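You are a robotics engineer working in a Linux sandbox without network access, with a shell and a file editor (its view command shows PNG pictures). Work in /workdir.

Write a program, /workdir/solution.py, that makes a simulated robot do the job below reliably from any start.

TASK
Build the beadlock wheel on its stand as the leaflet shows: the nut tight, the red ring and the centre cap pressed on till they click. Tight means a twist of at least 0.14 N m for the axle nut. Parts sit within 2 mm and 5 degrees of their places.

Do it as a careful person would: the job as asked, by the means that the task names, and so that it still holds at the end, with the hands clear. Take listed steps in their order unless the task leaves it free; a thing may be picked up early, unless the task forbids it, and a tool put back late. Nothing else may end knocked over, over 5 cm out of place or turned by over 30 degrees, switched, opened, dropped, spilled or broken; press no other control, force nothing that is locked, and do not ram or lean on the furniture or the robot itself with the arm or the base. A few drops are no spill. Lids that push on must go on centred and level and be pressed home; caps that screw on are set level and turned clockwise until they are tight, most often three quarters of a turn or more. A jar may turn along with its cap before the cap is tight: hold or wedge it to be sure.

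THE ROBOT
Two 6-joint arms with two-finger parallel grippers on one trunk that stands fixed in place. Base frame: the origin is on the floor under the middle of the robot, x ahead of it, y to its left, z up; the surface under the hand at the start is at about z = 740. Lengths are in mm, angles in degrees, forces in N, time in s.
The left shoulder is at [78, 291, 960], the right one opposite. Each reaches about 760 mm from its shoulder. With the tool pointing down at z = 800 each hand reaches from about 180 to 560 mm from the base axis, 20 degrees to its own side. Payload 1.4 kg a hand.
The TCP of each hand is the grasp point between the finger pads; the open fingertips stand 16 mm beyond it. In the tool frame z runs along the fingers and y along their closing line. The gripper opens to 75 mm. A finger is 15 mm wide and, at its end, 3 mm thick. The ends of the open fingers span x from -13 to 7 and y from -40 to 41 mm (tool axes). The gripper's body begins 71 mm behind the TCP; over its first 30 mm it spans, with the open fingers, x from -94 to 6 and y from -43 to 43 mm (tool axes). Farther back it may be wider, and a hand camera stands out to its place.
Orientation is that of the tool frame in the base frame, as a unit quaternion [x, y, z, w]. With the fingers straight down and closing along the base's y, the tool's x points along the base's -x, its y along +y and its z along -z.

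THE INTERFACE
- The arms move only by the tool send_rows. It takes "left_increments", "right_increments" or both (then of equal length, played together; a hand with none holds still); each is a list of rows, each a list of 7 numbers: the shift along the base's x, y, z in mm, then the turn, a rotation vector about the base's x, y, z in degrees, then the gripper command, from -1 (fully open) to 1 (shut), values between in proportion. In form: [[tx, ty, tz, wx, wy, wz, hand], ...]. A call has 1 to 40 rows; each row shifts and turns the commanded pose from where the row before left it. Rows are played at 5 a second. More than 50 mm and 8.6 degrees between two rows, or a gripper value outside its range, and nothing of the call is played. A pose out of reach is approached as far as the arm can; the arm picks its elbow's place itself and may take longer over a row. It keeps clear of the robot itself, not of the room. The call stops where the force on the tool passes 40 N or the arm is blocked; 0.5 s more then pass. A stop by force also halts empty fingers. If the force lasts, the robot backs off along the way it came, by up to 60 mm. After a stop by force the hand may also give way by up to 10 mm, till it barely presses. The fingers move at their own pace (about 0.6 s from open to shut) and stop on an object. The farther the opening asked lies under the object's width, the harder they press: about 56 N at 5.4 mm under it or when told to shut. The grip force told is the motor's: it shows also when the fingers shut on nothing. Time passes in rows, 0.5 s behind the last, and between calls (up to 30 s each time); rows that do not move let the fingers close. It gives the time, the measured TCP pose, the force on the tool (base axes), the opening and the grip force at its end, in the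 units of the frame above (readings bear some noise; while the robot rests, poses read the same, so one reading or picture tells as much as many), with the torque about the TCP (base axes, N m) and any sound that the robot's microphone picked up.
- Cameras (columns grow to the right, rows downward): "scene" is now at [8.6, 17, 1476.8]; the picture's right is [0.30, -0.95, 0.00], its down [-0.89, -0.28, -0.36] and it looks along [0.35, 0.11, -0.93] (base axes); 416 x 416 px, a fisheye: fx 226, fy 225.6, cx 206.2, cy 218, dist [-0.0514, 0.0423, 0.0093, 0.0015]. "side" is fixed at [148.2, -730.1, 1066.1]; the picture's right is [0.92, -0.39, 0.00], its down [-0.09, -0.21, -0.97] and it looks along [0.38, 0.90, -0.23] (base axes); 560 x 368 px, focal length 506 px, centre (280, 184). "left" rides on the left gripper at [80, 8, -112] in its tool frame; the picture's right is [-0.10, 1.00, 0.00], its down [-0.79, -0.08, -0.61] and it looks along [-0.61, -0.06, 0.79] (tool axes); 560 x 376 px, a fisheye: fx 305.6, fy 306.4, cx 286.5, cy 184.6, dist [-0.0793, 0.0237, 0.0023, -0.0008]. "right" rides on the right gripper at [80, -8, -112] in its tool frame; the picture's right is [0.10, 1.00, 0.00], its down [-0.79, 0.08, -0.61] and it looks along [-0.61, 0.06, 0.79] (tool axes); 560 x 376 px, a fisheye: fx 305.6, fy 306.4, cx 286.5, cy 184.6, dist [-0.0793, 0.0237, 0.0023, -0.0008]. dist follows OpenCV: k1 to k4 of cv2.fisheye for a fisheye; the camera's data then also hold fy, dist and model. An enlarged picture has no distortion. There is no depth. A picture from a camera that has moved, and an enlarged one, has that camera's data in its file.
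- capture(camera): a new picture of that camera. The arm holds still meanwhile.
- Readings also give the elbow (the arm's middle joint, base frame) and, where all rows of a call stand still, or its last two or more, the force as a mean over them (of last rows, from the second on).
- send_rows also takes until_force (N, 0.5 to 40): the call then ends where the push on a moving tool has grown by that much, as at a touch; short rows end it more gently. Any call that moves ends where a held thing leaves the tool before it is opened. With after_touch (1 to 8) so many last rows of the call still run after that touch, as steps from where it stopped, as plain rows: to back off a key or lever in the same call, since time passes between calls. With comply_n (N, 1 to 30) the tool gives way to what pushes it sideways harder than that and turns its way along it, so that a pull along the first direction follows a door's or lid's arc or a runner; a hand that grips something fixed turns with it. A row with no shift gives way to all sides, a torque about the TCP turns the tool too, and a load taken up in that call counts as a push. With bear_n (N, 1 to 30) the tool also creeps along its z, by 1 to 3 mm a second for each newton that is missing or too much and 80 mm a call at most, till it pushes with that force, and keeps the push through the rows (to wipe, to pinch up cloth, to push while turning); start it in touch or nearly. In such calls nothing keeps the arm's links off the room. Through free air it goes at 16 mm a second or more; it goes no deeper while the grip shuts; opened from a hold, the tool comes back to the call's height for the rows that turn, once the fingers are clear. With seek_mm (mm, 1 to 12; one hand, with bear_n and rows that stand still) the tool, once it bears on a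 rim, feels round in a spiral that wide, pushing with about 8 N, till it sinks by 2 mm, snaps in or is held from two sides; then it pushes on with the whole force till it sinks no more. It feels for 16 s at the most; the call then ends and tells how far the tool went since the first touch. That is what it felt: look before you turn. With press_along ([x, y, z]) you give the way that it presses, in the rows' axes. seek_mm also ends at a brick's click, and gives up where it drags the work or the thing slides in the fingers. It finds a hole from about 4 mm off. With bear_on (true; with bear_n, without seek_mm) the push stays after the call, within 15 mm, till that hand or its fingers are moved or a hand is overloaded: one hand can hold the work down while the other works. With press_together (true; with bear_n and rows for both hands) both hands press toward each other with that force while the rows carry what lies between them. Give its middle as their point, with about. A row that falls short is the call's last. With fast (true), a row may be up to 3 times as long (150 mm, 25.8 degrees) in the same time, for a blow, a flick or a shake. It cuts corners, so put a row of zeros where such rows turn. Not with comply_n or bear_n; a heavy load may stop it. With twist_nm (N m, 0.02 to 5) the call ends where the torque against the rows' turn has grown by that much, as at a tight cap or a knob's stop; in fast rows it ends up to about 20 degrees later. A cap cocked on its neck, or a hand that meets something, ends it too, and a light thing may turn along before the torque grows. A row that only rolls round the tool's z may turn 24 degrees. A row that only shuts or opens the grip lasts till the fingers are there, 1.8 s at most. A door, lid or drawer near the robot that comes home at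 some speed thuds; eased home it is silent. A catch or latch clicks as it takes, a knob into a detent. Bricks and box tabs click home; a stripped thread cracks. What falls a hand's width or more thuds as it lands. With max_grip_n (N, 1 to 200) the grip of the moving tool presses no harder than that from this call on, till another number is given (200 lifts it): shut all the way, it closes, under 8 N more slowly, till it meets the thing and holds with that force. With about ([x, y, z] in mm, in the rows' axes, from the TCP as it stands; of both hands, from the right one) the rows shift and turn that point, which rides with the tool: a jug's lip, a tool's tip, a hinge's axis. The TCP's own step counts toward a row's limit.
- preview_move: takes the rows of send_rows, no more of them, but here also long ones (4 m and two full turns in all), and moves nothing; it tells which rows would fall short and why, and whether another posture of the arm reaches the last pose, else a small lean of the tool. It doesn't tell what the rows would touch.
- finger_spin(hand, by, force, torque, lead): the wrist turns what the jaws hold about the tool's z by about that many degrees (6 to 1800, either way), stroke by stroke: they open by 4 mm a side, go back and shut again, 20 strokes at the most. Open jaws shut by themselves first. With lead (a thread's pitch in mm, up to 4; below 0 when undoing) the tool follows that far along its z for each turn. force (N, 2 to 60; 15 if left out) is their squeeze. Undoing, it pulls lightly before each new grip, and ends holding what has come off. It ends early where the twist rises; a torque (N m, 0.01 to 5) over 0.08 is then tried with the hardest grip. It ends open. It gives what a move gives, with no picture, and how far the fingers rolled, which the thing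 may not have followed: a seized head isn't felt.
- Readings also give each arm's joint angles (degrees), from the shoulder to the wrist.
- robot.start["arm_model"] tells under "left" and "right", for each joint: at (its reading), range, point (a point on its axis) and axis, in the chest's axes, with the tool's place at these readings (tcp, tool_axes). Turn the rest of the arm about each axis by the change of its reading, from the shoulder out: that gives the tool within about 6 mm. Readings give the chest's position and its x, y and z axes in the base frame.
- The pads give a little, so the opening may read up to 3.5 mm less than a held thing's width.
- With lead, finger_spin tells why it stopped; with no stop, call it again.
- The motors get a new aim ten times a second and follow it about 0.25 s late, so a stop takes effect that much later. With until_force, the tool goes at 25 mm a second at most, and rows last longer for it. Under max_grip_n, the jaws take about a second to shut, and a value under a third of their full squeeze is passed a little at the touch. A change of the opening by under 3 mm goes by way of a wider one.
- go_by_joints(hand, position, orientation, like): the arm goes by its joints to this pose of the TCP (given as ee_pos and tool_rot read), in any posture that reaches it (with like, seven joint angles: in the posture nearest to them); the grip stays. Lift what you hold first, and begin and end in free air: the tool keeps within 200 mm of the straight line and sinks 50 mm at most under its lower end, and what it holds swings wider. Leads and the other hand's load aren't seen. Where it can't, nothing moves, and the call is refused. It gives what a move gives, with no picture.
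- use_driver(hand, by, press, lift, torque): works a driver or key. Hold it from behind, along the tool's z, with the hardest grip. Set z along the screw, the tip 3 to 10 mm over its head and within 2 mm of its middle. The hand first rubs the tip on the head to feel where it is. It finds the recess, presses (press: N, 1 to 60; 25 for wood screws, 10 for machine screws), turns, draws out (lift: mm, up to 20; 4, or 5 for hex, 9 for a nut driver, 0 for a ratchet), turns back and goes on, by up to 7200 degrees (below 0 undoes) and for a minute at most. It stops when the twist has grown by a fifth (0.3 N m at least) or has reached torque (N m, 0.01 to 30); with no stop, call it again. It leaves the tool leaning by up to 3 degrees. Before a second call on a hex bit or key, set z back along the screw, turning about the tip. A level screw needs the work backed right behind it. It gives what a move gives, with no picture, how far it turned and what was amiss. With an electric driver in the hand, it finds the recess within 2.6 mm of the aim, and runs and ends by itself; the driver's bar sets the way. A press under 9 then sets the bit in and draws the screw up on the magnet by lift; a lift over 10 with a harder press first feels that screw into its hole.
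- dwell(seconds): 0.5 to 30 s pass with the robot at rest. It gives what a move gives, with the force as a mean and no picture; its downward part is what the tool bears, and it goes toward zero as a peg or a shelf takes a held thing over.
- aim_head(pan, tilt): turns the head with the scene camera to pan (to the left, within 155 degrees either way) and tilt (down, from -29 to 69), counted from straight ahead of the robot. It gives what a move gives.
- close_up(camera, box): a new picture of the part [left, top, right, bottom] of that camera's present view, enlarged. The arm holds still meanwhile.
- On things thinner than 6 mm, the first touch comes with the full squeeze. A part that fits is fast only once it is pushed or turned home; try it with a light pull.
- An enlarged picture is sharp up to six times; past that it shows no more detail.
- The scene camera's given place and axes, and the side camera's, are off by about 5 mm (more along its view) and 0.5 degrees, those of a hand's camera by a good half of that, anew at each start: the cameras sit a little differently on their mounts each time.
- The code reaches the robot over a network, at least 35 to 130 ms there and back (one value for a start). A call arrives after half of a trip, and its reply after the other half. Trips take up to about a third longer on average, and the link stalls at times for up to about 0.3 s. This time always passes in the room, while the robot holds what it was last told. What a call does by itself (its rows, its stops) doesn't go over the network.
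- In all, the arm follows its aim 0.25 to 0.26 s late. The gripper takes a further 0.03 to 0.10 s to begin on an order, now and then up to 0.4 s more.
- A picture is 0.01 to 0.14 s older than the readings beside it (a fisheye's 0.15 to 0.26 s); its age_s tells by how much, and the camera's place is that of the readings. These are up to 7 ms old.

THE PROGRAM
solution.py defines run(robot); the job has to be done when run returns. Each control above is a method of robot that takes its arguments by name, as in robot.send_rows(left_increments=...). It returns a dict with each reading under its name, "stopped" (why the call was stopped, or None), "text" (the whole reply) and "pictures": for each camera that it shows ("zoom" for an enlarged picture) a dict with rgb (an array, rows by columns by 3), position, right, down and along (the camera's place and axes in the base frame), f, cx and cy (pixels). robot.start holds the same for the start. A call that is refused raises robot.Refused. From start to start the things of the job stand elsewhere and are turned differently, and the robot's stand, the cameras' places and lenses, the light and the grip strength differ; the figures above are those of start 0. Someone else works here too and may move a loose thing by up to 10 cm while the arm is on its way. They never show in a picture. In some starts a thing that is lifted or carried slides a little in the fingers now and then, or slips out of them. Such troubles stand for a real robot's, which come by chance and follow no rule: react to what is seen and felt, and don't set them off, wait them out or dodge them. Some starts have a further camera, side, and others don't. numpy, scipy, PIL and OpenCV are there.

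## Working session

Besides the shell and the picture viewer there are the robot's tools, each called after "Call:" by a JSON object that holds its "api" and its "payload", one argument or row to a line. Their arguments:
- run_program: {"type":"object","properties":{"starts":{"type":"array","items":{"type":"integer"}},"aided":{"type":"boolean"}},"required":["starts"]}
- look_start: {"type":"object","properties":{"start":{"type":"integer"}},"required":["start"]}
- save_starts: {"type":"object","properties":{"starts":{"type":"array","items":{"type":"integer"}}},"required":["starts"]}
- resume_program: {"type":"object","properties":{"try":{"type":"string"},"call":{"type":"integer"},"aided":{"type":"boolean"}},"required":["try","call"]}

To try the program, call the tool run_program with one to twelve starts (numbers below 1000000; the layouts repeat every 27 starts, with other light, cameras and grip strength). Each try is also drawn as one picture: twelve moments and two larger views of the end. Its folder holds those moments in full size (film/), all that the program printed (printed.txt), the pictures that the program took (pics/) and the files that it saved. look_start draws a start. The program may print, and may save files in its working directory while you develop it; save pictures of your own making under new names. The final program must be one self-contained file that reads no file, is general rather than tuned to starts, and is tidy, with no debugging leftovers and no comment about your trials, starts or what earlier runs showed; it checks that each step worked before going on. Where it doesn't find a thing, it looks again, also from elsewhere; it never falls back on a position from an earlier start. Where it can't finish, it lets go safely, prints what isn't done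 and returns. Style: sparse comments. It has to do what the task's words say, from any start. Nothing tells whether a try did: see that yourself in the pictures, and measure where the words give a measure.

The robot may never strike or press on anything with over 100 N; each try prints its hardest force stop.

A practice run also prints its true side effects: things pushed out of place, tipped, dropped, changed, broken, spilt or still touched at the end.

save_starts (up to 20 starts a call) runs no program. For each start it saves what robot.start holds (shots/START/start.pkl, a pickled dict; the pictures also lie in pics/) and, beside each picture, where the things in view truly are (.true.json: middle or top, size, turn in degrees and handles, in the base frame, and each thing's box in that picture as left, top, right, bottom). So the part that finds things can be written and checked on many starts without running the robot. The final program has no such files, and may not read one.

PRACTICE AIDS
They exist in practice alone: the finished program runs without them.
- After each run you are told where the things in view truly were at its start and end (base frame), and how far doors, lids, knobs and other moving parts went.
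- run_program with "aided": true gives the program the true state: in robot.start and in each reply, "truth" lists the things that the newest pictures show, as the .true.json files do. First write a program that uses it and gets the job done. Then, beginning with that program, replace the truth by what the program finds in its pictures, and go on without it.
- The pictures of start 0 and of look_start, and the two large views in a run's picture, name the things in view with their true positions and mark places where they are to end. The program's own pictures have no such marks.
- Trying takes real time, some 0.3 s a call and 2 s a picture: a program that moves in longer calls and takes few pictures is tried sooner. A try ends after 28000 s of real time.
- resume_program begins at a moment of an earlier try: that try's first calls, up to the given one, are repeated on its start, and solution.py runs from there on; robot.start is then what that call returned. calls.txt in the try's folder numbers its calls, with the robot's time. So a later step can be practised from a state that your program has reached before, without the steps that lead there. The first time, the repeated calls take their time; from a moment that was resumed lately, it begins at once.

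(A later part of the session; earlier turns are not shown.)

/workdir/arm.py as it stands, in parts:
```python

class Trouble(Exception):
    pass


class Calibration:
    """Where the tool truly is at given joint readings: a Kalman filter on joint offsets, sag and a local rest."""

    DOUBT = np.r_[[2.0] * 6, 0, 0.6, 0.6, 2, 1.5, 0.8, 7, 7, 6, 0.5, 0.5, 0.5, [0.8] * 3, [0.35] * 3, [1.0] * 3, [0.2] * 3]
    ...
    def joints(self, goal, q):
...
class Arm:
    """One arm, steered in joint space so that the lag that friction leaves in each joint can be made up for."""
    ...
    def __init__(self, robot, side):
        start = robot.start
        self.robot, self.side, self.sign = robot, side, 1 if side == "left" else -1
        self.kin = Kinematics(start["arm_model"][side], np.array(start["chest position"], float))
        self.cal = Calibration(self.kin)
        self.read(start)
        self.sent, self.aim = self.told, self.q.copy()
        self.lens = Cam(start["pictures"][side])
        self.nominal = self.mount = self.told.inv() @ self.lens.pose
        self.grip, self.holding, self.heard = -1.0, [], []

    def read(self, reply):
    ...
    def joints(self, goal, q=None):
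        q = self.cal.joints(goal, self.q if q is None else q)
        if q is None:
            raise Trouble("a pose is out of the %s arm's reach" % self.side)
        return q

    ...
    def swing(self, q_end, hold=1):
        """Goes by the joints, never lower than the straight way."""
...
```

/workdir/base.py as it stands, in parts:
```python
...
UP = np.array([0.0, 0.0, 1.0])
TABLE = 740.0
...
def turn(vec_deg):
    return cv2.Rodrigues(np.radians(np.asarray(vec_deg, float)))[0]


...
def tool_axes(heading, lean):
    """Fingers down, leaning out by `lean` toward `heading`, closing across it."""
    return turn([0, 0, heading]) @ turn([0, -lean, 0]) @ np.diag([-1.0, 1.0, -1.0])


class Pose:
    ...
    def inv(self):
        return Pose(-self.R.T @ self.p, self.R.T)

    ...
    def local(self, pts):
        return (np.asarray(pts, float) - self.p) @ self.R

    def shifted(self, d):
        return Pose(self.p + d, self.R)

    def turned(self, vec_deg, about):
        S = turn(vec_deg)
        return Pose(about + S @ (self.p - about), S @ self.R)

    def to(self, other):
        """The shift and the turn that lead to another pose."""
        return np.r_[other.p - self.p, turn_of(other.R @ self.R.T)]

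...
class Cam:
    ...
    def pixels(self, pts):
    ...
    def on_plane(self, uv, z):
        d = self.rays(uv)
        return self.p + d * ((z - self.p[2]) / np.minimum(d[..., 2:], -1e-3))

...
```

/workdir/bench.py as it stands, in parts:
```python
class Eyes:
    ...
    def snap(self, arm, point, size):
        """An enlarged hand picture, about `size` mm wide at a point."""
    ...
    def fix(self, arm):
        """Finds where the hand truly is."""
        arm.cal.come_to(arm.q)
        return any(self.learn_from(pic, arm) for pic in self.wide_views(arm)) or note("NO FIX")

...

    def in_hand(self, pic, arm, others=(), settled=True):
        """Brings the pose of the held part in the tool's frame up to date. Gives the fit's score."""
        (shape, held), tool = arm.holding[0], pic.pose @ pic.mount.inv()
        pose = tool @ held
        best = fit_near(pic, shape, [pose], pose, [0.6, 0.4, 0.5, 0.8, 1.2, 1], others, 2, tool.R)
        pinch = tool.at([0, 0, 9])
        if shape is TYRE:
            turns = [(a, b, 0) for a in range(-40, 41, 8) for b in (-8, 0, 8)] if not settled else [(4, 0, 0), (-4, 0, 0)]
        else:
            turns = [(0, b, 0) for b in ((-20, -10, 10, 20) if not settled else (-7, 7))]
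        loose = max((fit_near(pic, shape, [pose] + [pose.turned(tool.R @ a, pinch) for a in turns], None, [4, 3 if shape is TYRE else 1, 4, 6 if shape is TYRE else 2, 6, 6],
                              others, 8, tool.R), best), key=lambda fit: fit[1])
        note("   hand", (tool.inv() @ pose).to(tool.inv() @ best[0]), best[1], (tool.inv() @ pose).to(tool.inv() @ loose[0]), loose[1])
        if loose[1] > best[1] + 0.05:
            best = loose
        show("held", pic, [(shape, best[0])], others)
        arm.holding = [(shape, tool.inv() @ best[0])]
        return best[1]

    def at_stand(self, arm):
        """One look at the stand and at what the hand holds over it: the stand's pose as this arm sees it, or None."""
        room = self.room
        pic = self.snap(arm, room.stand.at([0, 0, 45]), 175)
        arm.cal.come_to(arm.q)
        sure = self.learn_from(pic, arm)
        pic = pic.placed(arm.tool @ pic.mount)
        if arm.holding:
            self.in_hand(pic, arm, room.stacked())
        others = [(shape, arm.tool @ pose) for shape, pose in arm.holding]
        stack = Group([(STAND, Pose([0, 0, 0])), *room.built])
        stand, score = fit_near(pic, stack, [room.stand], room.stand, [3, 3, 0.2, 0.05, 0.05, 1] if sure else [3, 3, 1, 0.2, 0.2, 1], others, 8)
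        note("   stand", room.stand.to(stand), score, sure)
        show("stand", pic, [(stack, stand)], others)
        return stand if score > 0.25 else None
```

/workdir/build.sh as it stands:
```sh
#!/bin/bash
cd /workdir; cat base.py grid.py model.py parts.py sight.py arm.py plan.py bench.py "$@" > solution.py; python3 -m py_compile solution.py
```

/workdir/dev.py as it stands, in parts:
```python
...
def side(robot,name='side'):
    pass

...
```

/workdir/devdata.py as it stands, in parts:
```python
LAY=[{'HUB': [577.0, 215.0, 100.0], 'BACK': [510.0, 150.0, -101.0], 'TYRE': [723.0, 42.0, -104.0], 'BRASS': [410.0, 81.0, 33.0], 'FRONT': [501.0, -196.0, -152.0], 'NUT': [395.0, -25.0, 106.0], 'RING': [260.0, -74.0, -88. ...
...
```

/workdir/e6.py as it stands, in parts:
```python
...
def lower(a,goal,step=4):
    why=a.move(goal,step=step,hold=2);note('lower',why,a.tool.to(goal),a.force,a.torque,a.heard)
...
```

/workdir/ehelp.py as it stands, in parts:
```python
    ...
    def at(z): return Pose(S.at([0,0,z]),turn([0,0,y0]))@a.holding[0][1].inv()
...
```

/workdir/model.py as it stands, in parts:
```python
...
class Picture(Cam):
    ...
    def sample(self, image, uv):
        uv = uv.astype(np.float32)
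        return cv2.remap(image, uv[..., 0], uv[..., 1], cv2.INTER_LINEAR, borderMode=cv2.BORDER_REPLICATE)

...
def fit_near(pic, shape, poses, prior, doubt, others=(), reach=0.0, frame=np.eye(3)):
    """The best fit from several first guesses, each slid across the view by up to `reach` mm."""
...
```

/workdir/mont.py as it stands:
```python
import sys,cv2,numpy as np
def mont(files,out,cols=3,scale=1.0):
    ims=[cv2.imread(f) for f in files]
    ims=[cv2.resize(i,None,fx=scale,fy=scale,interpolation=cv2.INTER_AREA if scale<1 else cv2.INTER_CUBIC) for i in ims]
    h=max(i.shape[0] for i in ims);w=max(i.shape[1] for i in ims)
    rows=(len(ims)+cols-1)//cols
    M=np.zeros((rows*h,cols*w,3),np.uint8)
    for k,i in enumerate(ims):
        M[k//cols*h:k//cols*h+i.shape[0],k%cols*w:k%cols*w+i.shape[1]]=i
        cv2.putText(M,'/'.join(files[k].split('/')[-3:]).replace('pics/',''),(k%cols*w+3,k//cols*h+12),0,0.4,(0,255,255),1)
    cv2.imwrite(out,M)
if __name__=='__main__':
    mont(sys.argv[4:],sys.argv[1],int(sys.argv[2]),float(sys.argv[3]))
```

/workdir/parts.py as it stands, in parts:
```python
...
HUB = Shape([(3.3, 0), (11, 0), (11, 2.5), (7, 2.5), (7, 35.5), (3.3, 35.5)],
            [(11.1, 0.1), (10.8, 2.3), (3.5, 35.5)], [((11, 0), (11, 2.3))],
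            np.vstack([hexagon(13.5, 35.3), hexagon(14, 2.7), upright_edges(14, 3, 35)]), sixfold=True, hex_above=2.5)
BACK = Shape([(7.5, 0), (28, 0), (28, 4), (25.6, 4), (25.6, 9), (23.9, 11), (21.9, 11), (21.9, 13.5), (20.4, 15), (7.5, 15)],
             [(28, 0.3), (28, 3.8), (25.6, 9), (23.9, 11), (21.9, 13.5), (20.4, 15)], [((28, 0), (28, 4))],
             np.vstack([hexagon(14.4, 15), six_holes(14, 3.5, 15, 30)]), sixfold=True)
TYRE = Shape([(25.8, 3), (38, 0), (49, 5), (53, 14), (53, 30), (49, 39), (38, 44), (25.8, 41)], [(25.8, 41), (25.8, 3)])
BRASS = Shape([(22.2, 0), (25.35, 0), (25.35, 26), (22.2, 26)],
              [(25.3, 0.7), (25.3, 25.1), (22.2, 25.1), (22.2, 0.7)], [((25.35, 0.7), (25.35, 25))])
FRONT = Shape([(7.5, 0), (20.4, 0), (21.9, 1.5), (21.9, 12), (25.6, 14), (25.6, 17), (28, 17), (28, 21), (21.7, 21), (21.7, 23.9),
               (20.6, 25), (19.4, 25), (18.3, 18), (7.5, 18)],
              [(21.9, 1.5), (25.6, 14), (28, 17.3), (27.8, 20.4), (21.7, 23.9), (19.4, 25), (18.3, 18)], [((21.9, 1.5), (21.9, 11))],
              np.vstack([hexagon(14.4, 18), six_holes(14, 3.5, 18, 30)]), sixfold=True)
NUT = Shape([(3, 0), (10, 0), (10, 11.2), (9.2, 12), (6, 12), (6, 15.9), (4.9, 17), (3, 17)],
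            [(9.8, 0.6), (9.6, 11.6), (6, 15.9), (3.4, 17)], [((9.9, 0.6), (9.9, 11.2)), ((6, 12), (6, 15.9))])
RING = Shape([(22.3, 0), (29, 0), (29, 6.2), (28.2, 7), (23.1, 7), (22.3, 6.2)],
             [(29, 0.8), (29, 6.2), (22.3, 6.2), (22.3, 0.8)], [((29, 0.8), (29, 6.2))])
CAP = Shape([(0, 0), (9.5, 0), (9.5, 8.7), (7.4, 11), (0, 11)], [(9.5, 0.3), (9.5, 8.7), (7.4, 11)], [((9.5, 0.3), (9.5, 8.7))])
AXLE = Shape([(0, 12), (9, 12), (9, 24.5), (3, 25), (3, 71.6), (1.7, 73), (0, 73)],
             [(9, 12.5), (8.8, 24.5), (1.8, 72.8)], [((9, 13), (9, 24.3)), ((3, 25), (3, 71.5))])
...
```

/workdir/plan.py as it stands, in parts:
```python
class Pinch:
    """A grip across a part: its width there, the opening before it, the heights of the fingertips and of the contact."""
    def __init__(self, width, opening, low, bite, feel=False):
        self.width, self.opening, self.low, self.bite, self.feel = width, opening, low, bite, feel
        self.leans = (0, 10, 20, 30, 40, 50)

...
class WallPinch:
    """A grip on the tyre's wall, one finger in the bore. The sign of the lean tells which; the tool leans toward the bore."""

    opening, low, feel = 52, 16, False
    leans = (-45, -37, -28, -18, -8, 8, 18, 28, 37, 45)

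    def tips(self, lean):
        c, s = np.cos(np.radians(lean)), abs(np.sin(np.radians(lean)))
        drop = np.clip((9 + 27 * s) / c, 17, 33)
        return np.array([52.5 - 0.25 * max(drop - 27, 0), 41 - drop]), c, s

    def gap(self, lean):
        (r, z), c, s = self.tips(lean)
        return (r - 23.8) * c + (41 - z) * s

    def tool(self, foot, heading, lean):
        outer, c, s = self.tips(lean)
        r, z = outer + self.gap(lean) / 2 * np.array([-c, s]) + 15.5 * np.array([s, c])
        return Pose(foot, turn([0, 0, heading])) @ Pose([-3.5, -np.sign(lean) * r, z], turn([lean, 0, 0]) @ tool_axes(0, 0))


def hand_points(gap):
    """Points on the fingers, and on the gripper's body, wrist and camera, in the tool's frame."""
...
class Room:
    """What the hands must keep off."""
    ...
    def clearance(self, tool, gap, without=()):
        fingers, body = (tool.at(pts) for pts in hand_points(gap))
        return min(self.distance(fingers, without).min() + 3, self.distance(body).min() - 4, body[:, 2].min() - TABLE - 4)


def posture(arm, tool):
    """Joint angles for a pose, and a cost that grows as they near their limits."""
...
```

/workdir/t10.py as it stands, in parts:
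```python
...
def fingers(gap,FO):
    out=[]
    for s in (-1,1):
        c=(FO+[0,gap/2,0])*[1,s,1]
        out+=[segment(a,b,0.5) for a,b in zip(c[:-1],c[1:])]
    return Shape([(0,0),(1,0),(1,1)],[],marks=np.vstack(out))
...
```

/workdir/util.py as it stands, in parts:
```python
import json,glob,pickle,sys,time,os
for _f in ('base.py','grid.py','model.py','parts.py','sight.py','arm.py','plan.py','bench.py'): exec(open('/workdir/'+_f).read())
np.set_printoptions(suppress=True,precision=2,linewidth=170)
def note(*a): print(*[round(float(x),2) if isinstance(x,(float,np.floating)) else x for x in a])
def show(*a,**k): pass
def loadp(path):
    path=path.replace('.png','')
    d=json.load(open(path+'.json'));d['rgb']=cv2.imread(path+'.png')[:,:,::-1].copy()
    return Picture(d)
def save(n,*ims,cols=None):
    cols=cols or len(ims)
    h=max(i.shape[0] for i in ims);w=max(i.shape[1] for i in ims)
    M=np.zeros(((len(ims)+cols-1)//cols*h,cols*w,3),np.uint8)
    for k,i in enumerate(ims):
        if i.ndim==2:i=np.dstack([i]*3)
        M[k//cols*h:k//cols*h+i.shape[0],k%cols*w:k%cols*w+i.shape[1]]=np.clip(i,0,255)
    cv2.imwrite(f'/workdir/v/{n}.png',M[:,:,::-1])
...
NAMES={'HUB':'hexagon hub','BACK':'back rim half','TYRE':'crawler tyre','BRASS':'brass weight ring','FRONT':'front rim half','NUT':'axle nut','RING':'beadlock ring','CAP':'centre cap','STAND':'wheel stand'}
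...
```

View /workdir/v/a.png

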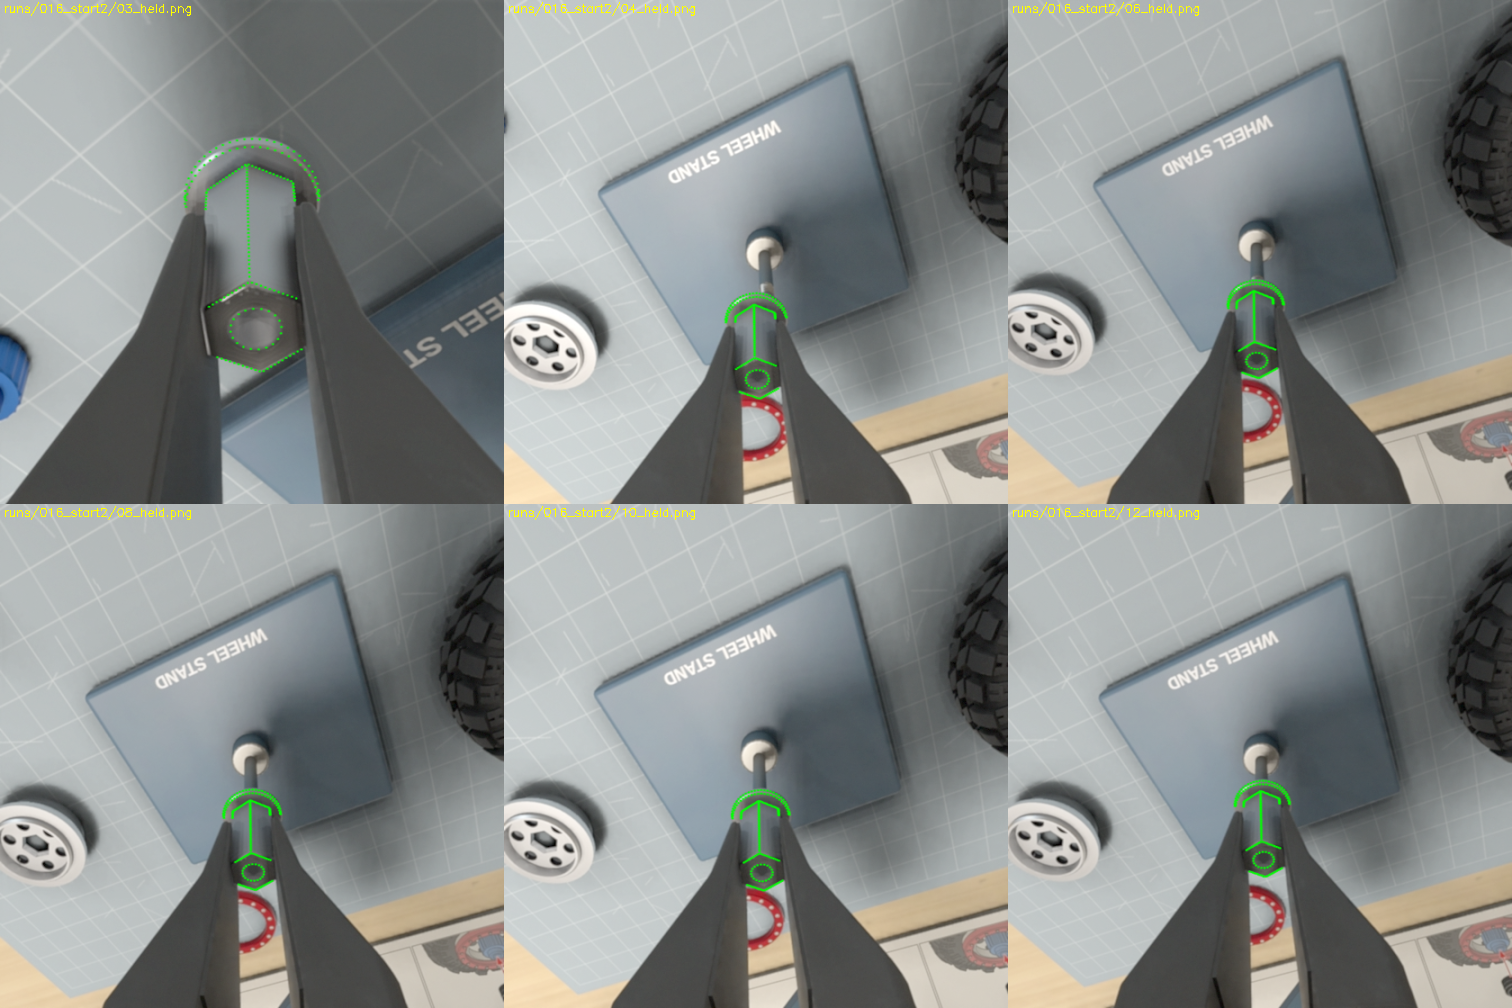

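```bash
cd /workdir; python3 - <<'EOF'
import re
s=open('arm.py').read()
s=s.replace('''class Trouble(Exception):
    pass
''','''class Trouble(Exception):
    pass


class Slipped(Trouble):
    pass
''')
s=s.replace('''                self.sent, self.aim = self.told, self.q.copy()
                return why
''','''                self.sent, self.aim = self.told, self.q.copy()
                if "left the tool" in why:
                    raise Slipped("the part slipped out of the %s hand" % self.side)
                return why
''')
s=s.replace("self.grip, self.holding, self.heard = -1.0, [], []","self.grip, self.holding, self.taken, self.heard = -1.0, [], None, []")
open('arm.py','w').write(s)

s=open('bench.py').read()
a=s.index('    def in_hand(');b=s.index('    def at_stand(')
s=s[:a]+'''    def in_grip(self, arm, shape, pose):
        """Measures how a part that still stands on its ground lies between the shut fingers."""
        self.fix(arm)
        pic = self.snap(arm, pose.at([0, 0, shape.height / 2]), 2 * min(shape.radius, 40) + 50)
        across = arm.tool.R[:, 1]
        if shape is not TYRE:
            pose = pose.shifted(across * (across @ (arm.tool.p - pose.at([0, 0, shape.height / 2]))))
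        seen, score = fit_near(pic, shape, [pose], pose, [2, 2, 0.02, 1, 1, 5] if shape is not TYRE else [3, 3, 2, 5, 5, 0], (), 4)
        note("   grip", pose.to(seen), score)
        show("grip", pic, [(shape, seen)])
        arm.taken = arm.tool.inv() @ (seen if score > 0.3 else pose)
        arm.holding = [(shape, arm.taken)]

    def in_hand(self, pic, arm, others=(), settled=True):
        """Brings the pose of the held part in the tool's frame up to date. Gives the fit's score."""
        (shape, held), tool = arm.holding[0], pic.pose @ pic.mount.inv()
        pose, pinch = tool @ held, tool.at([0, 0, 9])
        best = fit_near(pic, shape, [pose], pose, [0.6, 0.4, 0.5, 0.8, 1.2, 1], others, 2, tool.R)
        if shape is TYRE:
            turns = [(a, b, 0) for a in range(-40, 41, 8) for b in (-8, 0, 8)] if not settled else [(4, 0, 0), (-4, 0, 0)]
        else:
            turns = [(0, b, 0) for b in ((-20, -10, 10, 20) if not settled else (-7, 7))]
        guesses = [pose] + [pose.turned(tool.R @ a, pinch) for a in turns]
        loose = fit_near(pic, shape, guesses, None, [4, 3, 4, 6, 6, 6] if shape is TYRE else [1, 1, 1, 2, 6, 6], others, 8, tool.R)
        note("   hand", held.to(tool.inv() @ best[0]), best[1], held.to(tool.inv() @ loose[0]), loose[1])
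        pose, score = loose if loose[1] > best[1] + 0.05 else best
        if shape is not TYRE:
            # One picture tells little of depth, so the gripped spot is taken to slide straight down only.
            first = tool @ arm.taken
            spot = [0, 0, np.clip(first.local(pinch)[2], 0, shape.height)]
            ray = pose.at(spot) - pic.p
            pose = pose.shifted(ray * ((first.at(spot) - pose.at(spot))[:2] @ ray[:2]) / (ray[:2] @ ray[:2]))
            note("      since grip", first.to(pose))
        show("held", pic, [(shape, pose)], others)
        if score > 0.25:
            arm.holding = [(shape, tool.inv() @ pose)]
        return score

'''+s[b:]
open('bench.py','w').write(s)

s=open('plan.py').read()
s=s.replace("self.leans = (0, 10, 20, 30, 40, 50)","self.leans = {0: 0, 10: 0.5, 20: 1.5, 30: 4, 40: 12, 50: 20}")
s=s.replace("leans = (-45, -37, -28, -18, -8, 8, 18, 28, 37, 45)","leans = {side * lean: cost for lean, cost in ((37, 0), (45, 2), (28, 3), (18, 8)) for side in (-1, 1)}")
s+='''

def pose_cost(arm, room, tool, gap, lift, without):
    """How awkward it is to come down on a pose from `lift` mm above it."""
    q, cost = posture(arm, tool)
    if q is None:
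        return np.inf
    raised = tool.shifted(UP * lift)
    free = min(room.clearance(pose, gap, without) for pose in (tool, raised))
    return np.inf if free < 2 else max(cost, posture(arm, raised)[1]) + 15 * np.exp(-free / 5)


def sixths(angle):
    return (angle + 30) % 60 - 30


def best_landing(arm, room, held, gap, foot, lift, yaw=None):
    """The cost and the yaw of the best way to set a held part upright on a spot; `yaw` is asked up to sixths of a turn."""
    ahead = (Pose([0, 0, 0], tool_axes(arm.bearing(foot), 0)) @ held).yaw
    yaws = ahead + np.arange(-120, 121, 20) if yaw is None else ahead + sixths(yaw - ahead) + np.arange(-120, 121, 60)
    best = (np.inf, None)
    for y in sorted(yaws, key=lambda y: abs(y - ahead)):
        if abs(y - ahead) / 60 < best[0]:
            tool = Pose(foot, turn([0, 0, y])) @ held.inv()
            best = min(best, (abs(y - ahead) / 60 + pose_cost(arm, room, tool, gap, lift, (AXLE,)), y), key=lambda b: b[0])
    return best


def grips(arms, room, shape, grip, place):
    """The ways to take a part, cheapest first by their lean and twist: cost, arm, heading and lean."""
    ways = []
    for arm, (lean, cost) in itertools.product(arms, grip.leans.items()):
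        bearing = arm.bearing(place.p)
        twists = sixths(place.yaw - bearing) + np.arange(-120, 121, 60) if shape is HUB else np.arange(-120, 121, 15)
        ways += [(cost + abs(twist) / 60, arm, bearing + twist, lean) for twist in twists]
    return sorted(ways, key=lambda way: way[0])


def best_grip(arms, room, shape, grip, place, onward):
    """The best way to take a part; onward(arm, held) is the cost of what follows."""
    best = (np.inf, None, None, None)
    for cost, arm, heading, lean in grips(arms, room, shape, grip, place):
        if cost >= best[0]:
            break
        tool = grip.tool(place.p, heading, lean)
        cost += pose_cost(arm, room, tool, grip.opening, 70, (shape,))
        if cost < best[0]:
            best = min(best, (cost + onward(arm, tool.inv() @ place), arm, heading, lean), key=lambda b: b[0])
    return best
'''
open('plan.py','w').write(s)
EOF
cat > t22.py <<'EOF'
from util import *
from devdata import LAY
class R: pass
G={HUB:(Pinch(14,32,17,27),25.5),BACK:(Pinch(56,72,0,2,True),17.5),TYRE:(WallPinch(),19.5),BRASS:(Pinch(50.7,66,17,21.5),47),FRONT:(Pinch(43.4,49,21,23,True),42.5),NUT:(Pinch(20,36,4.5,8),61),RING:(Pinch(58,72,0,2.5,True),64),CAP:(Pinch(19,36,3,6),73)}
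for s in range(27):
    r=R();r.start=pickle.load(open(f'shots/{s}/start.pkl','rb'))
    A=[Arm(r,'left'),Arm(r,'right')];room=Room()
    for k,(x,y,a) in LAY[s].items():
        if k=='STAND': room.stand=Pose([x,y,TABLE],turn([0,0,a+90]))
        else: room.places[globals()[k]]=Pose([x,y,TABLE],turn([0,0,a]))
    out=[];t=time.time()
    for sh,(g,z) in G.items():
        P=room.places.pop(sh)
        c,a,h,l=best_grip(A,room,sh,g,P,lambda a,held:best_landing(a,room,held,g.opening,room.stand.at([0,0,z]),95-z,17 if sh in(BACK,FRONT) else None)[0])
        if a is None:
            c,a,h,l=best_grip(A,room,sh,g,P,lambda a,held:0);out.append('RELAY'+('!!' if a is None else '%s%d/%d:%.0f'%(a.side[0],l,h-a.bearing(P.p),c)))
        else: out.append('%s%d/%d:%.0f'%(a.side[0],l,h-a.bearing(P.p),c))
    print(s,' '.join('%-12s'%o for o in out),'%.0fs'%(time.time()-t),flush=True)
EOF
python3 t22.py
```

```text
0 l20/-10:3    l20/-15:6    l-37/90:6    l20/0:3      r20/-30:4    r20/0:3      l20/-14:3    l20/0:3      29s
1 r10/-10:1    l10/-15:4    l-37/60:3    r10/30:1     r10/15:1     r10/0:1      r0/0:1       r0/15:1      11s
2 l10/-10:1    l0/0:4       l-37/14:2    l20/0:2      l10/0:1      l0/0:1       l20/15:4     l0/0:0       9s
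3 l10/-8:1     r20/0:6      l-37/30:2    l20/0:2      l10/-15:1    l10/0:1      l20/0:3      l10/0:1      16s
4 r20/-23:2    l20/15:5     r-37/90:4    l20/0:2      r20/0:2      l20/-15:3    r10/0:2      r10/0:2      21s
5 l30/5:4      l30/0:7      l-37/75:4    l30/0:4      l30/0:6      l30/0:4      l20/0:4      r50/0:23     34s
6 r20/17:3     l10/15:5     l-37/75:3    l20/0:2      l20/0:3      l10/0:2      l10/0:1      r20/0:4      21s
7 r20/-28:3    l10/0:4      l-37/60:3    l10/0:2      l20/-15:2    l20/0:2      r30/0:5      r20/0:2      18s
8 r20/71:4     l40/30:16    r-37/90:5    r20/0:2      r20/0:2      r40/0:13     r20/0:2      r20/0:2      21s
9 r40/-18:13   r20/0:5      l-37/60:3    l20/0:2      r20/15:3     r20/0:4      l10/0:1      l10/0:1      17s
10 l10/2:1      l10/15:5     l-37/15:2    l10/0:1      l30/0:5      l20/0:2      l20/0:3      l40/0:13     14s
11 r10/30:4     r20/0:6      r37/-90:4    l20/0:2      r20/15:2     l20/0:2      r10/0:1      l30/0:5      15s
12 l20/-12:3    l20/-15:7    l-37/75:4    l20/0:3      r20/0:3      r20/0:3      l20/0:3      r20/0:3      24s
13 l50/-51:25   l10/0:4      r-37/75:3    r20/0:2      r10/0:1      l10/0:1      r0/0:1       r10/0:1      9s
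14 l20/25:3     r10/0:4      l-37/60:3    l20/0:2      r20/-15:2    r10/0:2      r10/15:2     l20/0:2      18s
15 l10/0:1      r10/0:4      l-37/45:3    r10/15:1     r10/0:1      r10/15:1     l40/-90:18   l10/0:1      12s
16 l10/-26:2    l10/30:5     l-37/45:3    l20/0:2      l20/0:3      l10/0:2      l10/0:2      l10/0:2      17s
17 l20/25:3     RELAY!!      l-37/15:2    l50/75:32    l0/0:0       l0/-60:2     l0/0:0       l0/-30:1     4s
18 l30/-8:5     l30/-14:7    l-37/75:4    l30/0:4      l30/15:5     l20/0:4      l30/0:4      l30/0:4      33s
19 l20/24:3     l10/0:4      l-37/60:3    l20/-15:2    l10/0:2      r20/0:3      r20/0:2      l10/0:1      16s
20 l10/18:1     l10/0:4      l-37/45:2    r10/0:1      r10/0:1      r10/0:1      r0/15:1      r50/75:29    11s
21 l10/-18:2    l10/0:4      l-37/60:3    l10/0:2      l20/0:2      l10/-15:2    l10/-15:2    r20/0:2      20s
22 r30/-3:4     l20/-15:6    r37/-75:3    r10/0:1      r0/0:2       r10/0:1      r10/0:1      r0/30:3      9s
23 r40/96:21    l20/0:5      l-37/75:3    l10/0:2      l20/0:2      r40/0:13     r20/0:2      r20/0:2      18s
24 l20/0:3      l0/0:3       l-37/30:2    l0/0:1       l20/0:4      l20/0:2      r40/0:12     l10/0:1      9s
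25 l20/12:4     r20/-15:5    l-37/45:2    r10/45:2     r10/0:1      r40/15:13    r10/0:1      r10/0:1      8s
26 r20/11:3     r40/15:16    l-37/45:2    l10/0:2      r20/0:2      l10/0:1      l10/0:1      l20/-15:2    14s
```

```bash
cd /workdir; cat > t23.py <<'EOF'
exec(open('t22.py').read().split('for s in range(27)')[0])
for s,n in ((17,'BACK'),(17,'BRASS'),(13,'HUB'),(15,'RING'),(20,'CAP'),(23,'HUB'),(8,'HUB')):
    r=R();r.start=pickle.load(open(f'shots/{s}/start.pkl','rb'))
    A=[Arm(r,'left'),Arm(r,'right')];room=Room()
    for k,(x,y,a) in LAY[s].items():
        if k=='STAND': room.stand=Pose([x,y,TABLE],turn([0,0,a+90]))
        else: room.places[globals()[k]]=Pose([x,y,TABLE],turn([0,0,a]))
    sh=globals()[n];P=room.places[sh];g=G[sh][0]
    print(s,n,P.p,'stand',room.stand.p,'tyre',room.places[TYRE].p)
    for a in A:
        for lean in (0,20,30):
            o=[]
            for dh in (-60,-30,0,30,60):
                T=g.tool(P.p,a.bearing(P.p)+dh,lean);o.append('%.0f/%.0f/%.0f'%(posture(a,T)[1],posture(a,T.shifted(UP*70))[1],min(room.clearance(t,g.opening,(sh,)) for t in(T,T.shifted(UP*70)))))
            print('  ',a.side,round(np.hypot(*(P.p-a.kin.pts[0])[:2])),lean,*o)
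print(A[0].kin.lim,A[0].kin.pts)
EOF
python3 t23.py
```

```text
17 BACK [206. 579. 740.] stand [365. 415. 740.] tyre [404. 555. 740.]
   left 315 0 0/0/-29 0/0/-29 0/0/-29 0/0/-11 0/0/-23
   left 315 20 0/0/-20 0/0/-20 0/0/-20 0/0/-10 0/0/-23
   left 315 30 0/0/-29 1/0/-29 1/1/-29 1/0/-9 0/0/-14
   right 891 0 inf/inf/-29 inf/inf/-29 inf/inf/-10 inf/inf/-18 inf/inf/-24
   right 891 20 inf/inf/-20 inf/inf/-20 inf/inf/-13 inf/inf/-17 inf/inf/-25
   right 891 30 inf/inf/-29 inf/inf/-29 inf/inf/-16 inf/inf/-14 inf/inf/-14
17 BRASS [212. 435. 740.] stand [365. 415. 740.] tyre [404. 555. 740.]
   left 204 0 1/0/-28 1/0/-28 1/0/-27 1/0/-9 1/0/-14
   left 204 20 2/1/-28 2/1/-28 2/1/-28 2/1/-16 2/1/-11
   left 204 30 2/1/-24 3/2/-24 4/2/-24 3/2/-16 2/1/-7
   right 751 0 inf/inf/-28 inf/inf/-22 inf/inf/-2 inf/inf/-22 inf/inf/-22
   right 751 20 inf/inf/-28 inf/inf/-28 inf/inf/-6 inf/inf/-14 inf/inf/-21
   right 751 30 inf/inf/-24 inf/inf/-24 inf/inf/-7 inf/inf/-10 inf/inf/-12
13 HUB [ 209. -135.  740.] stand [410. -35. 740.] tyre [615.  14. 740.]
   left 460 0 0/1/-22 0/1/-16 0/1/-12 0/1/-28 0/1/-28
   left 460 20 0/0/-21 0/0/-10 0/0/-20 0/0/-28 0/0/-28
   left 460 30 0/0/-15 0/0/-6 0/0/-19 0/0/-24 0/0/-24
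   right 222 0 1/0/-28 0/0/-28 0/0/-26 0/0/-1 1/0/-22
   right 222 20 1/1/-28 1/1/-28 2/1/-28 1/1/-8 1/1/-15
   right 222 30 2/1/-24 3/1/-24 3/2/-24 3/1/-11 2/1/-10
15 RING [208. -98. 740.] stand [410. -35. 740.] tyre [571.  51. 740.]
   left 425 0 0/0/-24 0/0/-15 0/0/-16 0/0/-29 0/0/-29
   left 425 20 0/0/-22 0/0/-10 0/0/-20 0/0/-20 0/0/-20
   left 425 30 0/0/-14 0/0/-7 0/0/-29 0/0/-29 0/0/-29
   right 250 0 0/0/-29 0/0/-29 0/0/-29 0/0/-8 0/0/-18
   right 250 20 1/1/-20 1/1/-20 1/1/-20 1/1/-11 1/1/-17
   right 250 30 1/1/-29 2/1/-29 2/1/-29 2/1/-12 1/1/-13
20 CAP [195.   2. 740.] stand [410. -35. 740.] tyre [536.  37. 740.]
   left 327 0 0/0/-20 0/0/-15 0/0/-26 0/0/-26 0/0/-29
   left 327 20 0/0/-23 0/0/-18 0/0/-17 0/0/-17 0/0/-17
   left 327 30 0/0/-17 0/0/-17 1/0/-26 0/0/-28 0/0/-28
   right 331 0 0/0/-29 0/0/-26 0/0/-26 0/0/-15 0/0/-20
   right 331 20 0/0/-17 0/0/-17 0/0/-17 0/0/-18 0/0/-23
   right 331 30 0/0/-28 0/0/-28 1/0/-26 0/0/-17 0/0/-17
23 HUB [209.   9. 740.] stand [481.  35. 740.] tyre [664.  99. 740.]
   left 327 0 0/0/-22 0/0/-4 0/0/-17 0/0/-28 0/0/-28
   left 327 20 0/0/-21 0/0/-2 0/0/-28 0/0/-28 0/0/-28
   left 327 30 0/0/-14 0/0/-1 1/0/-24 0/0/-24 0/0/-24
   right 343 0 0/0/-28 0/0/-28 0/0/-16 0/0/-6 0/0/-22
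   right 343 20 0/0/-28 0/0/-28 0/0/-28 0/0/-3 0/0/-21
   right 343 30 0/0/-24 0/0/-24 0/0/-24 0/0/-2 0/0/-15
8 HUB [ 314. -200.  740.] stand [ 552. -106.  740.] tyre [717. -43. 740.]
   left 561 0 inf/inf/40 inf/inf/35 inf/inf/28 inf/inf/29 inf/inf/25
   left 561 20 inf/inf/36 1/inf/35 1/2/27 1/inf/12 inf/inf/-0
   left 561 30 1/4/33 0/0/33 0/0/27 0/0/2 1/4/-12
   right 273 0 0/0/28 0/0/26 0/0/25 0/0/34 0/0/32
   right 273 20 1/0/19 1/0/-1 1/0/3 1/0/36 1/0/34
   right 273 30 1/1/9 1/1/-12 1/1/-9 1/1/31 1/1/36
[[-148.  173.]
 [ -88.  118.]
 [  16.  175.]
 [ -88.   88.]
 [   2.  178.]
 [-118.  118.]] [[  60.   299.9  919.2]
 [  79.2  305.5  960.1]
 [ 111.5  314.9 1221.9]
 [ 352.1  385.3 1193.9]
 [ 388.6  396.  1119.1]
 [ 349.9  385.2 1084.6]]
```

```bash
cd /workdir; ls runs/008_start17 runs/008_start17/pics | head -60; ls shots/20/pics; python3 mont.py v/a.png 2 1.3 shots/20/pics/000_scene.png shots/17/pics/000_scene.png start0/pics/000_side.png runs/008_start17/film/11*.png
```

```text
runs/008_start17:
calls.txt
film
film.png
pics
printed.txt
solution.py

runs/008_start17/pics:
000_left.json
000_left.png
000_right.json
000_right.png
000_scene.json
000_scene.png
000_side.json
000_side.png
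005_scene.json
005_scene.png
006_zoom.json
006_zoom.png
007_zoom.json
007_zoom.png
008_zoom.json
008_zoom.png
009_zoom.json
009_zoom.png
010_zoom.json
010_zoom.png
011_zoom.json
011_zoom.png
012_zoom.json
012_zoom.png
013_zoom.json
013_zoom.png
000_left.json
000_left.png
000_left.true.json
000_right.json
000_right.png
000_right.true.json
000_scene.json
000_scene.png
000_scene.true.json
000_side.json
000_side.png
000_side.true.json
```

View /workdir/v/a.png

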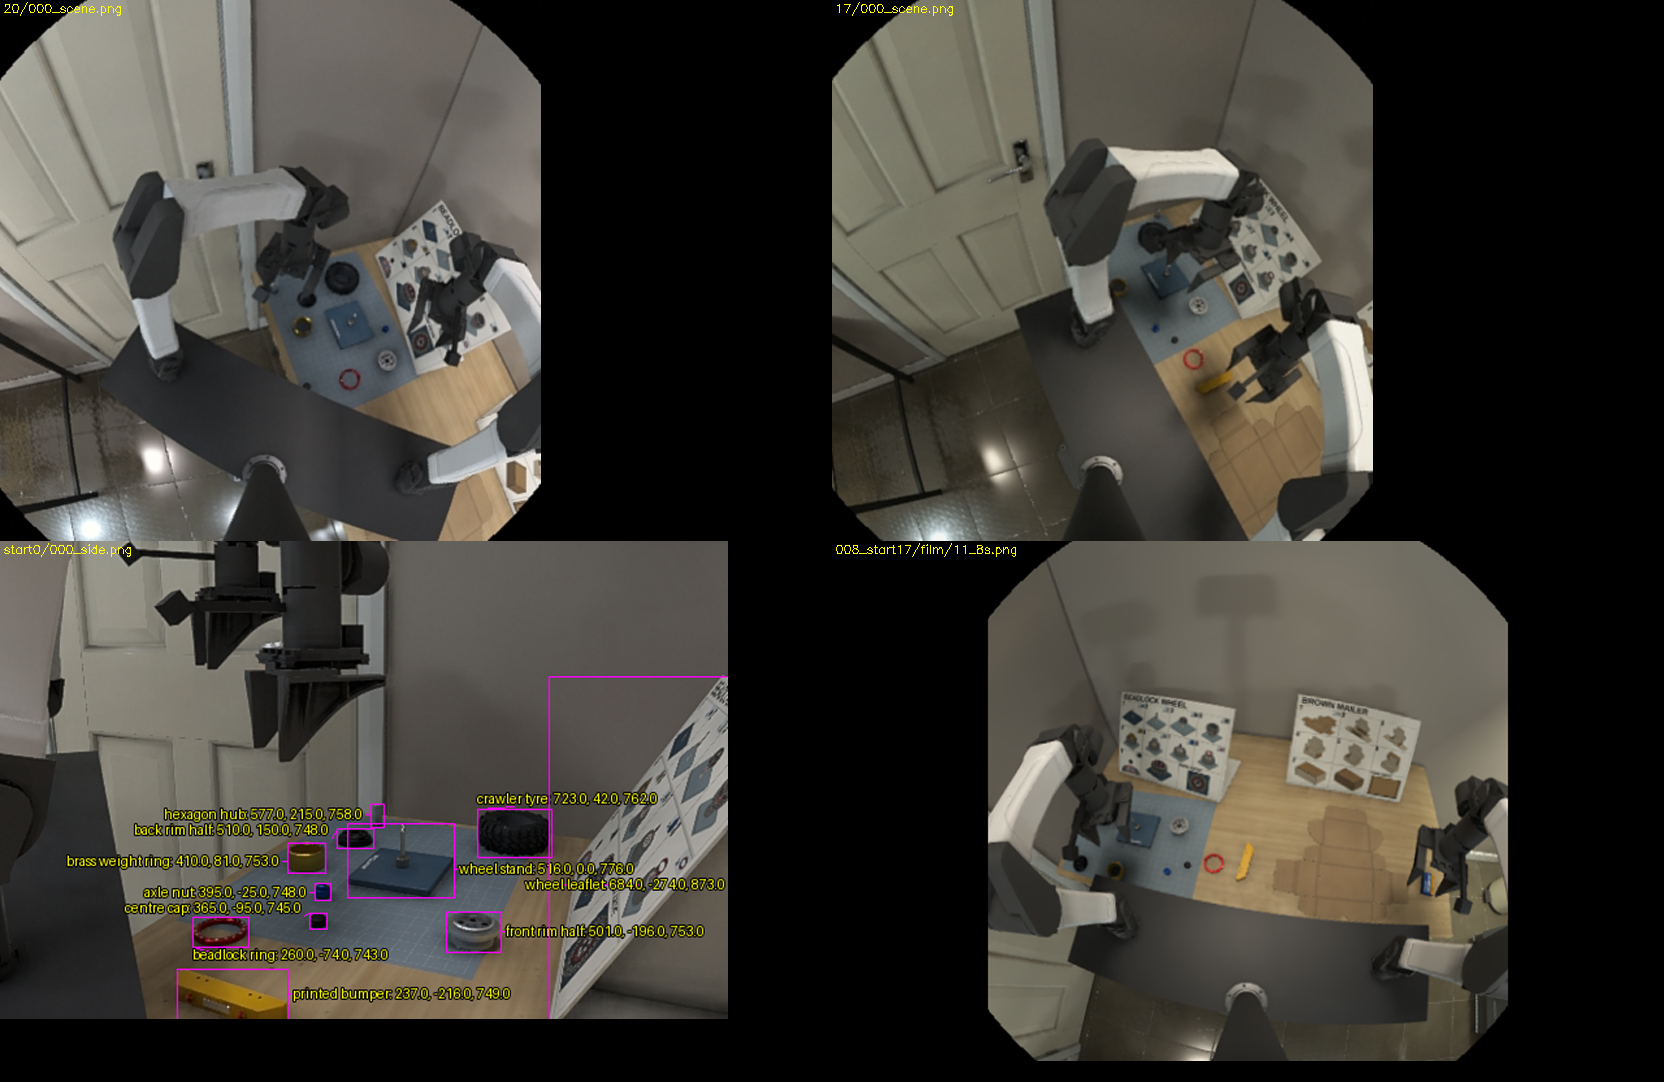

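```bash
cd /workdir; cat > t24.py <<'EOF'
from util import *
c=loadp('shots/17/pics/000_scene');s=loadp('start0/pics/000_side');c2=loadp('shots/20/pics/000_scene')
for z in (870,890,905):
    print(z,c.on_plane([(140.8,238.5),(183,223),(270,355)],z)[:,:2].round().tolist(),c2.on_plane([(108,249),(78,292),(222,317),(345,345)],z)[:,:2].round().tolist(),s.on_plane([(75,162),(112,360)],z)[:,:2].round().tolist())
for i in (17,20,23,13):
    t=json.load(open(f'shots/{i}/pics/000_scene.true.json'));t=t if isinstance(t,list) else t[list(t)[0]]
    print(i,[(x.get('name'),{k:v for k,v in x.items() if k not in('name','box')}) for x in t if not any(n in x.get('name') for n in NAMES.values())])
EOF
python3 t24.py; grep -n "plate\|body" /workdir/runs/003_start2/printed.txt | head
```

```text
870 [[-77.0, 425.0], [66.0, 421.0], [117.0, -54.0]] [[115.0, 431.0], [-58.0, 437.0], [97.0, 24.0], [146.0, -362.0]] [[164.0, 402.0], [165.0, -400.0]]
890 [[-75.0, 413.0], [64.0, 410.0], [112.0, -50.0]] [[112.0, 418.0], [-56.0, 424.0], [95.0, 24.0], [142.0, -349.0]] [[163.0, 286.0], [163.0, -433.0]]
905 [[-74.0, 404.0], [62.0, 401.0], [109.0, -47.0]] [[110.0, 408.0], [-54.0, 414.0], [93.0, 24.0], [139.0, -340.0]] [[161.0, 200.0], [162.0, -459.0]]Traceback (most recent call last):
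  File "/workdir/t24.py", line 7, in <module>
    print(i,[(x.get('name'),{k:v for k,v in x.items() if k not in('name','box')}) for x in t if not any(n in x.get('name') for n in NAMES.values())])
                                                                                           ^
TypeError: 'float' object is not iterable
```

```bash
cd /workdir; cat > t24.py <<'EOF'
from util import *
def ortho(c,z,x0=-100,x1=500,y0=-500,y1=500,k=0.6):
    X,Y=np.meshgrid(np.arange(x1,x0,-1/k),np.arange(y1,y0,-1/k),indexing='ij')
    uv=c.pixels(np.dstack([X,Y,0*X+z]));im=c.sample(c.rgb,uv);im=(255*(im/255.)**.6).astype(np.uint8)
    for x in range(0,x1,100): im[int((x1-x)*k),::4]=(0,255,0)
    for y in range(-400,y1,100): im[::4,int((y1-y)*k)]=(0,255,0)
    return im
save('a',*[ortho(loadp(f'runs/008_start{s}/pics/005_scene'),895) for s in (0,17,2,23)],cols=2)
print(open('shots/17/pics/000_scene.true.json').read()[:1500])
EOF
python3 t24.py
```

```text
{"time_s": 0.0, "things": [{"name": "hexagon hub", "centre": [478.0, 648.0, 758.0], "size": [22.0, 22.0, 36.0], "yaw": 65.0, "tilt": 0, "foot_top_z": [740.0, 775.0]}, {"name": "back rim half", "centre": [206.0, 579.0, 748.0], "size": [56.0, 56.0, 15.0], "yaw": -2.0, "tilt": 0, "foot_top_z": [740.0, 755.0]}, {"name": "brass weight ring", "centre": [212.0, 435.0, 753.0], "size": [51.0, 51.0, 26.0], "yaw": -135.0, "tilt": 0, "foot_top_z": [740.0, 766.0], "box": [214, 214, 227, 230]}, {"name": "crawler tyre", "centre": [404.0, 555.0, 762.0], "size": [106.0, 106.0, 44.0], "yaw": -100.0, "tilt": 0, "foot_top_z": [740.0, 784.0], "box": [235, 170, 259, 194]}, {"name": "front rim half", "centre": [397.0, 280.0, 753.0], "size": [56.0, 56.0, 25.0], "yaw": 40.0, "tilt": 0, "foot_top_z": [740.0, 765.0], "box": [275, 228, 289, 243]}, {"name":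 "axle nut", "centre": [250.0, 279.0, 748.0], "size": [20.0, 20.0, 17.0], "yaw": -142.0, "tilt": 0, "foot_top_z": [740.0, 757.0]}, {"name": "beadlock ring", "centre": [303.0, 153.0, 743.0], "size": [58.0, 58.0, 7.0], "yaw": 15.0, "tilt": 0, "foot_top_z": [740.0, 747.0], "box": [270, 268, 286, 285]}, {"name": "centre cap", "centre": [282.0, 225.0, 745.0], "size": [19.0, 19.0, 11.0], "yaw": 132.0, "tilt": 0, "foot_top_z": [740.0, 751.0]}, {"name": "printed bumper", "centre": [320.0, 65.0, 749.0], "size": [116.0, 24.0, 17.0], "yaw": -6.0, "tilt": 0, "foot_top_z": [740.0, 757.0], "box": [278, 285, 308, 303]}, {"name": "brown mailer left inner wall", "centr
```

View /workdir/v/a.png

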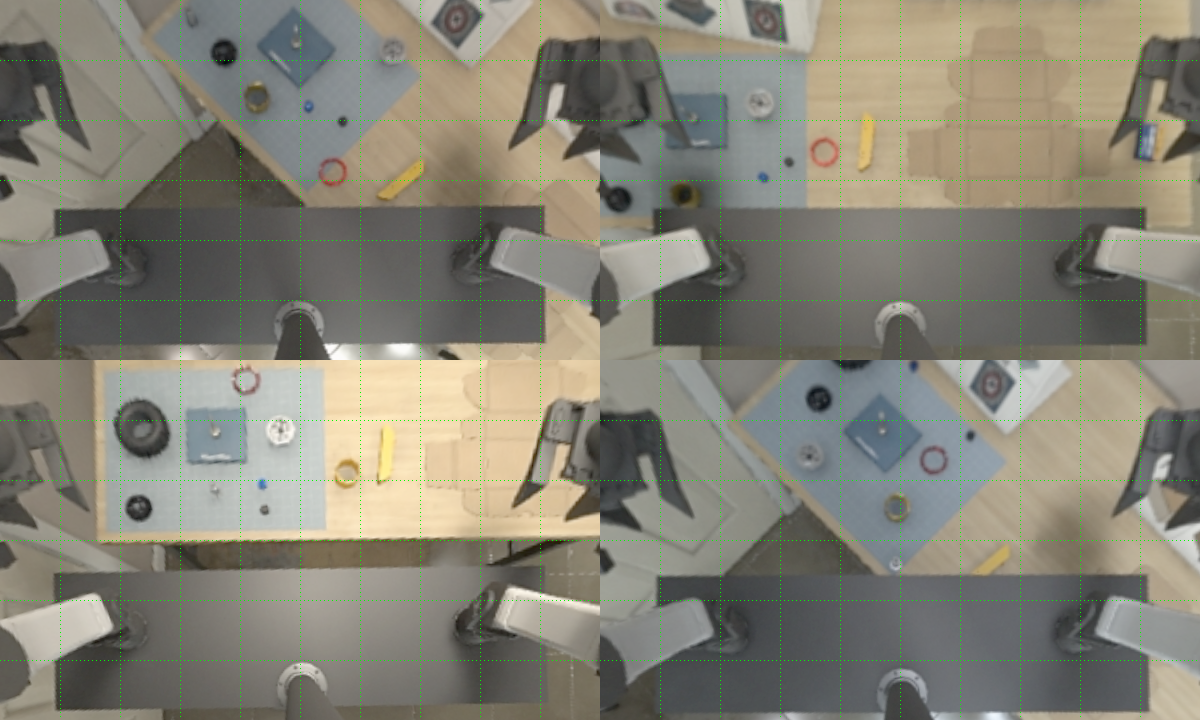

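```bash
cd /workdir; cat > e9.py <<'EOF'

def run(robot):
    A=[Arm(robot,'left'),Arm(robot,'right')]
    for a in A: a.swing(a.joints(Pose([260,340*a.sign,990],tool_axes(14*a.sign,0))))
    a=A[0];g=Pinch(19,36,3,6);room=Room();room.stand=Pose([2000,0,0]);first=True
    for heading,lean in ((0,0),(-45,0),(-75,0),(-90,0),(-105,0),(-90,20),(-110,20),(-110,30),(-130,30),(-140,40),(-150,50)):
        for x in range(270,150,-8):
            T=g.tool([x,40,TABLE],heading,lean);U=T.shifted([80,0,150]);V=T.shifted([0,0,150])
            r=robot.preview_move(left_increments=[[*a.sent.to(U),-1],[*U.to(V),-1],[*V.to(T),-1]])
            bad='short' in r['text'] and 'no row' not in r['text'].lower()
            if first: note(r['text'],list(r));first=False;good=r['text'][:25]
            if r['text'][:25]!=good: break
        f,b=hand_points(36);b=T.at(b)
        note(heading,lean,'x',x,'body minx',b[:60,0].min(),'wrist',b[60:84,0].min(),'lens',b[84:102,0].min(),posture(a,T)[0],r['text'][:260])
EOF
./build.sh devdata.py dev.py e9.py
```

```text
(no output)
```

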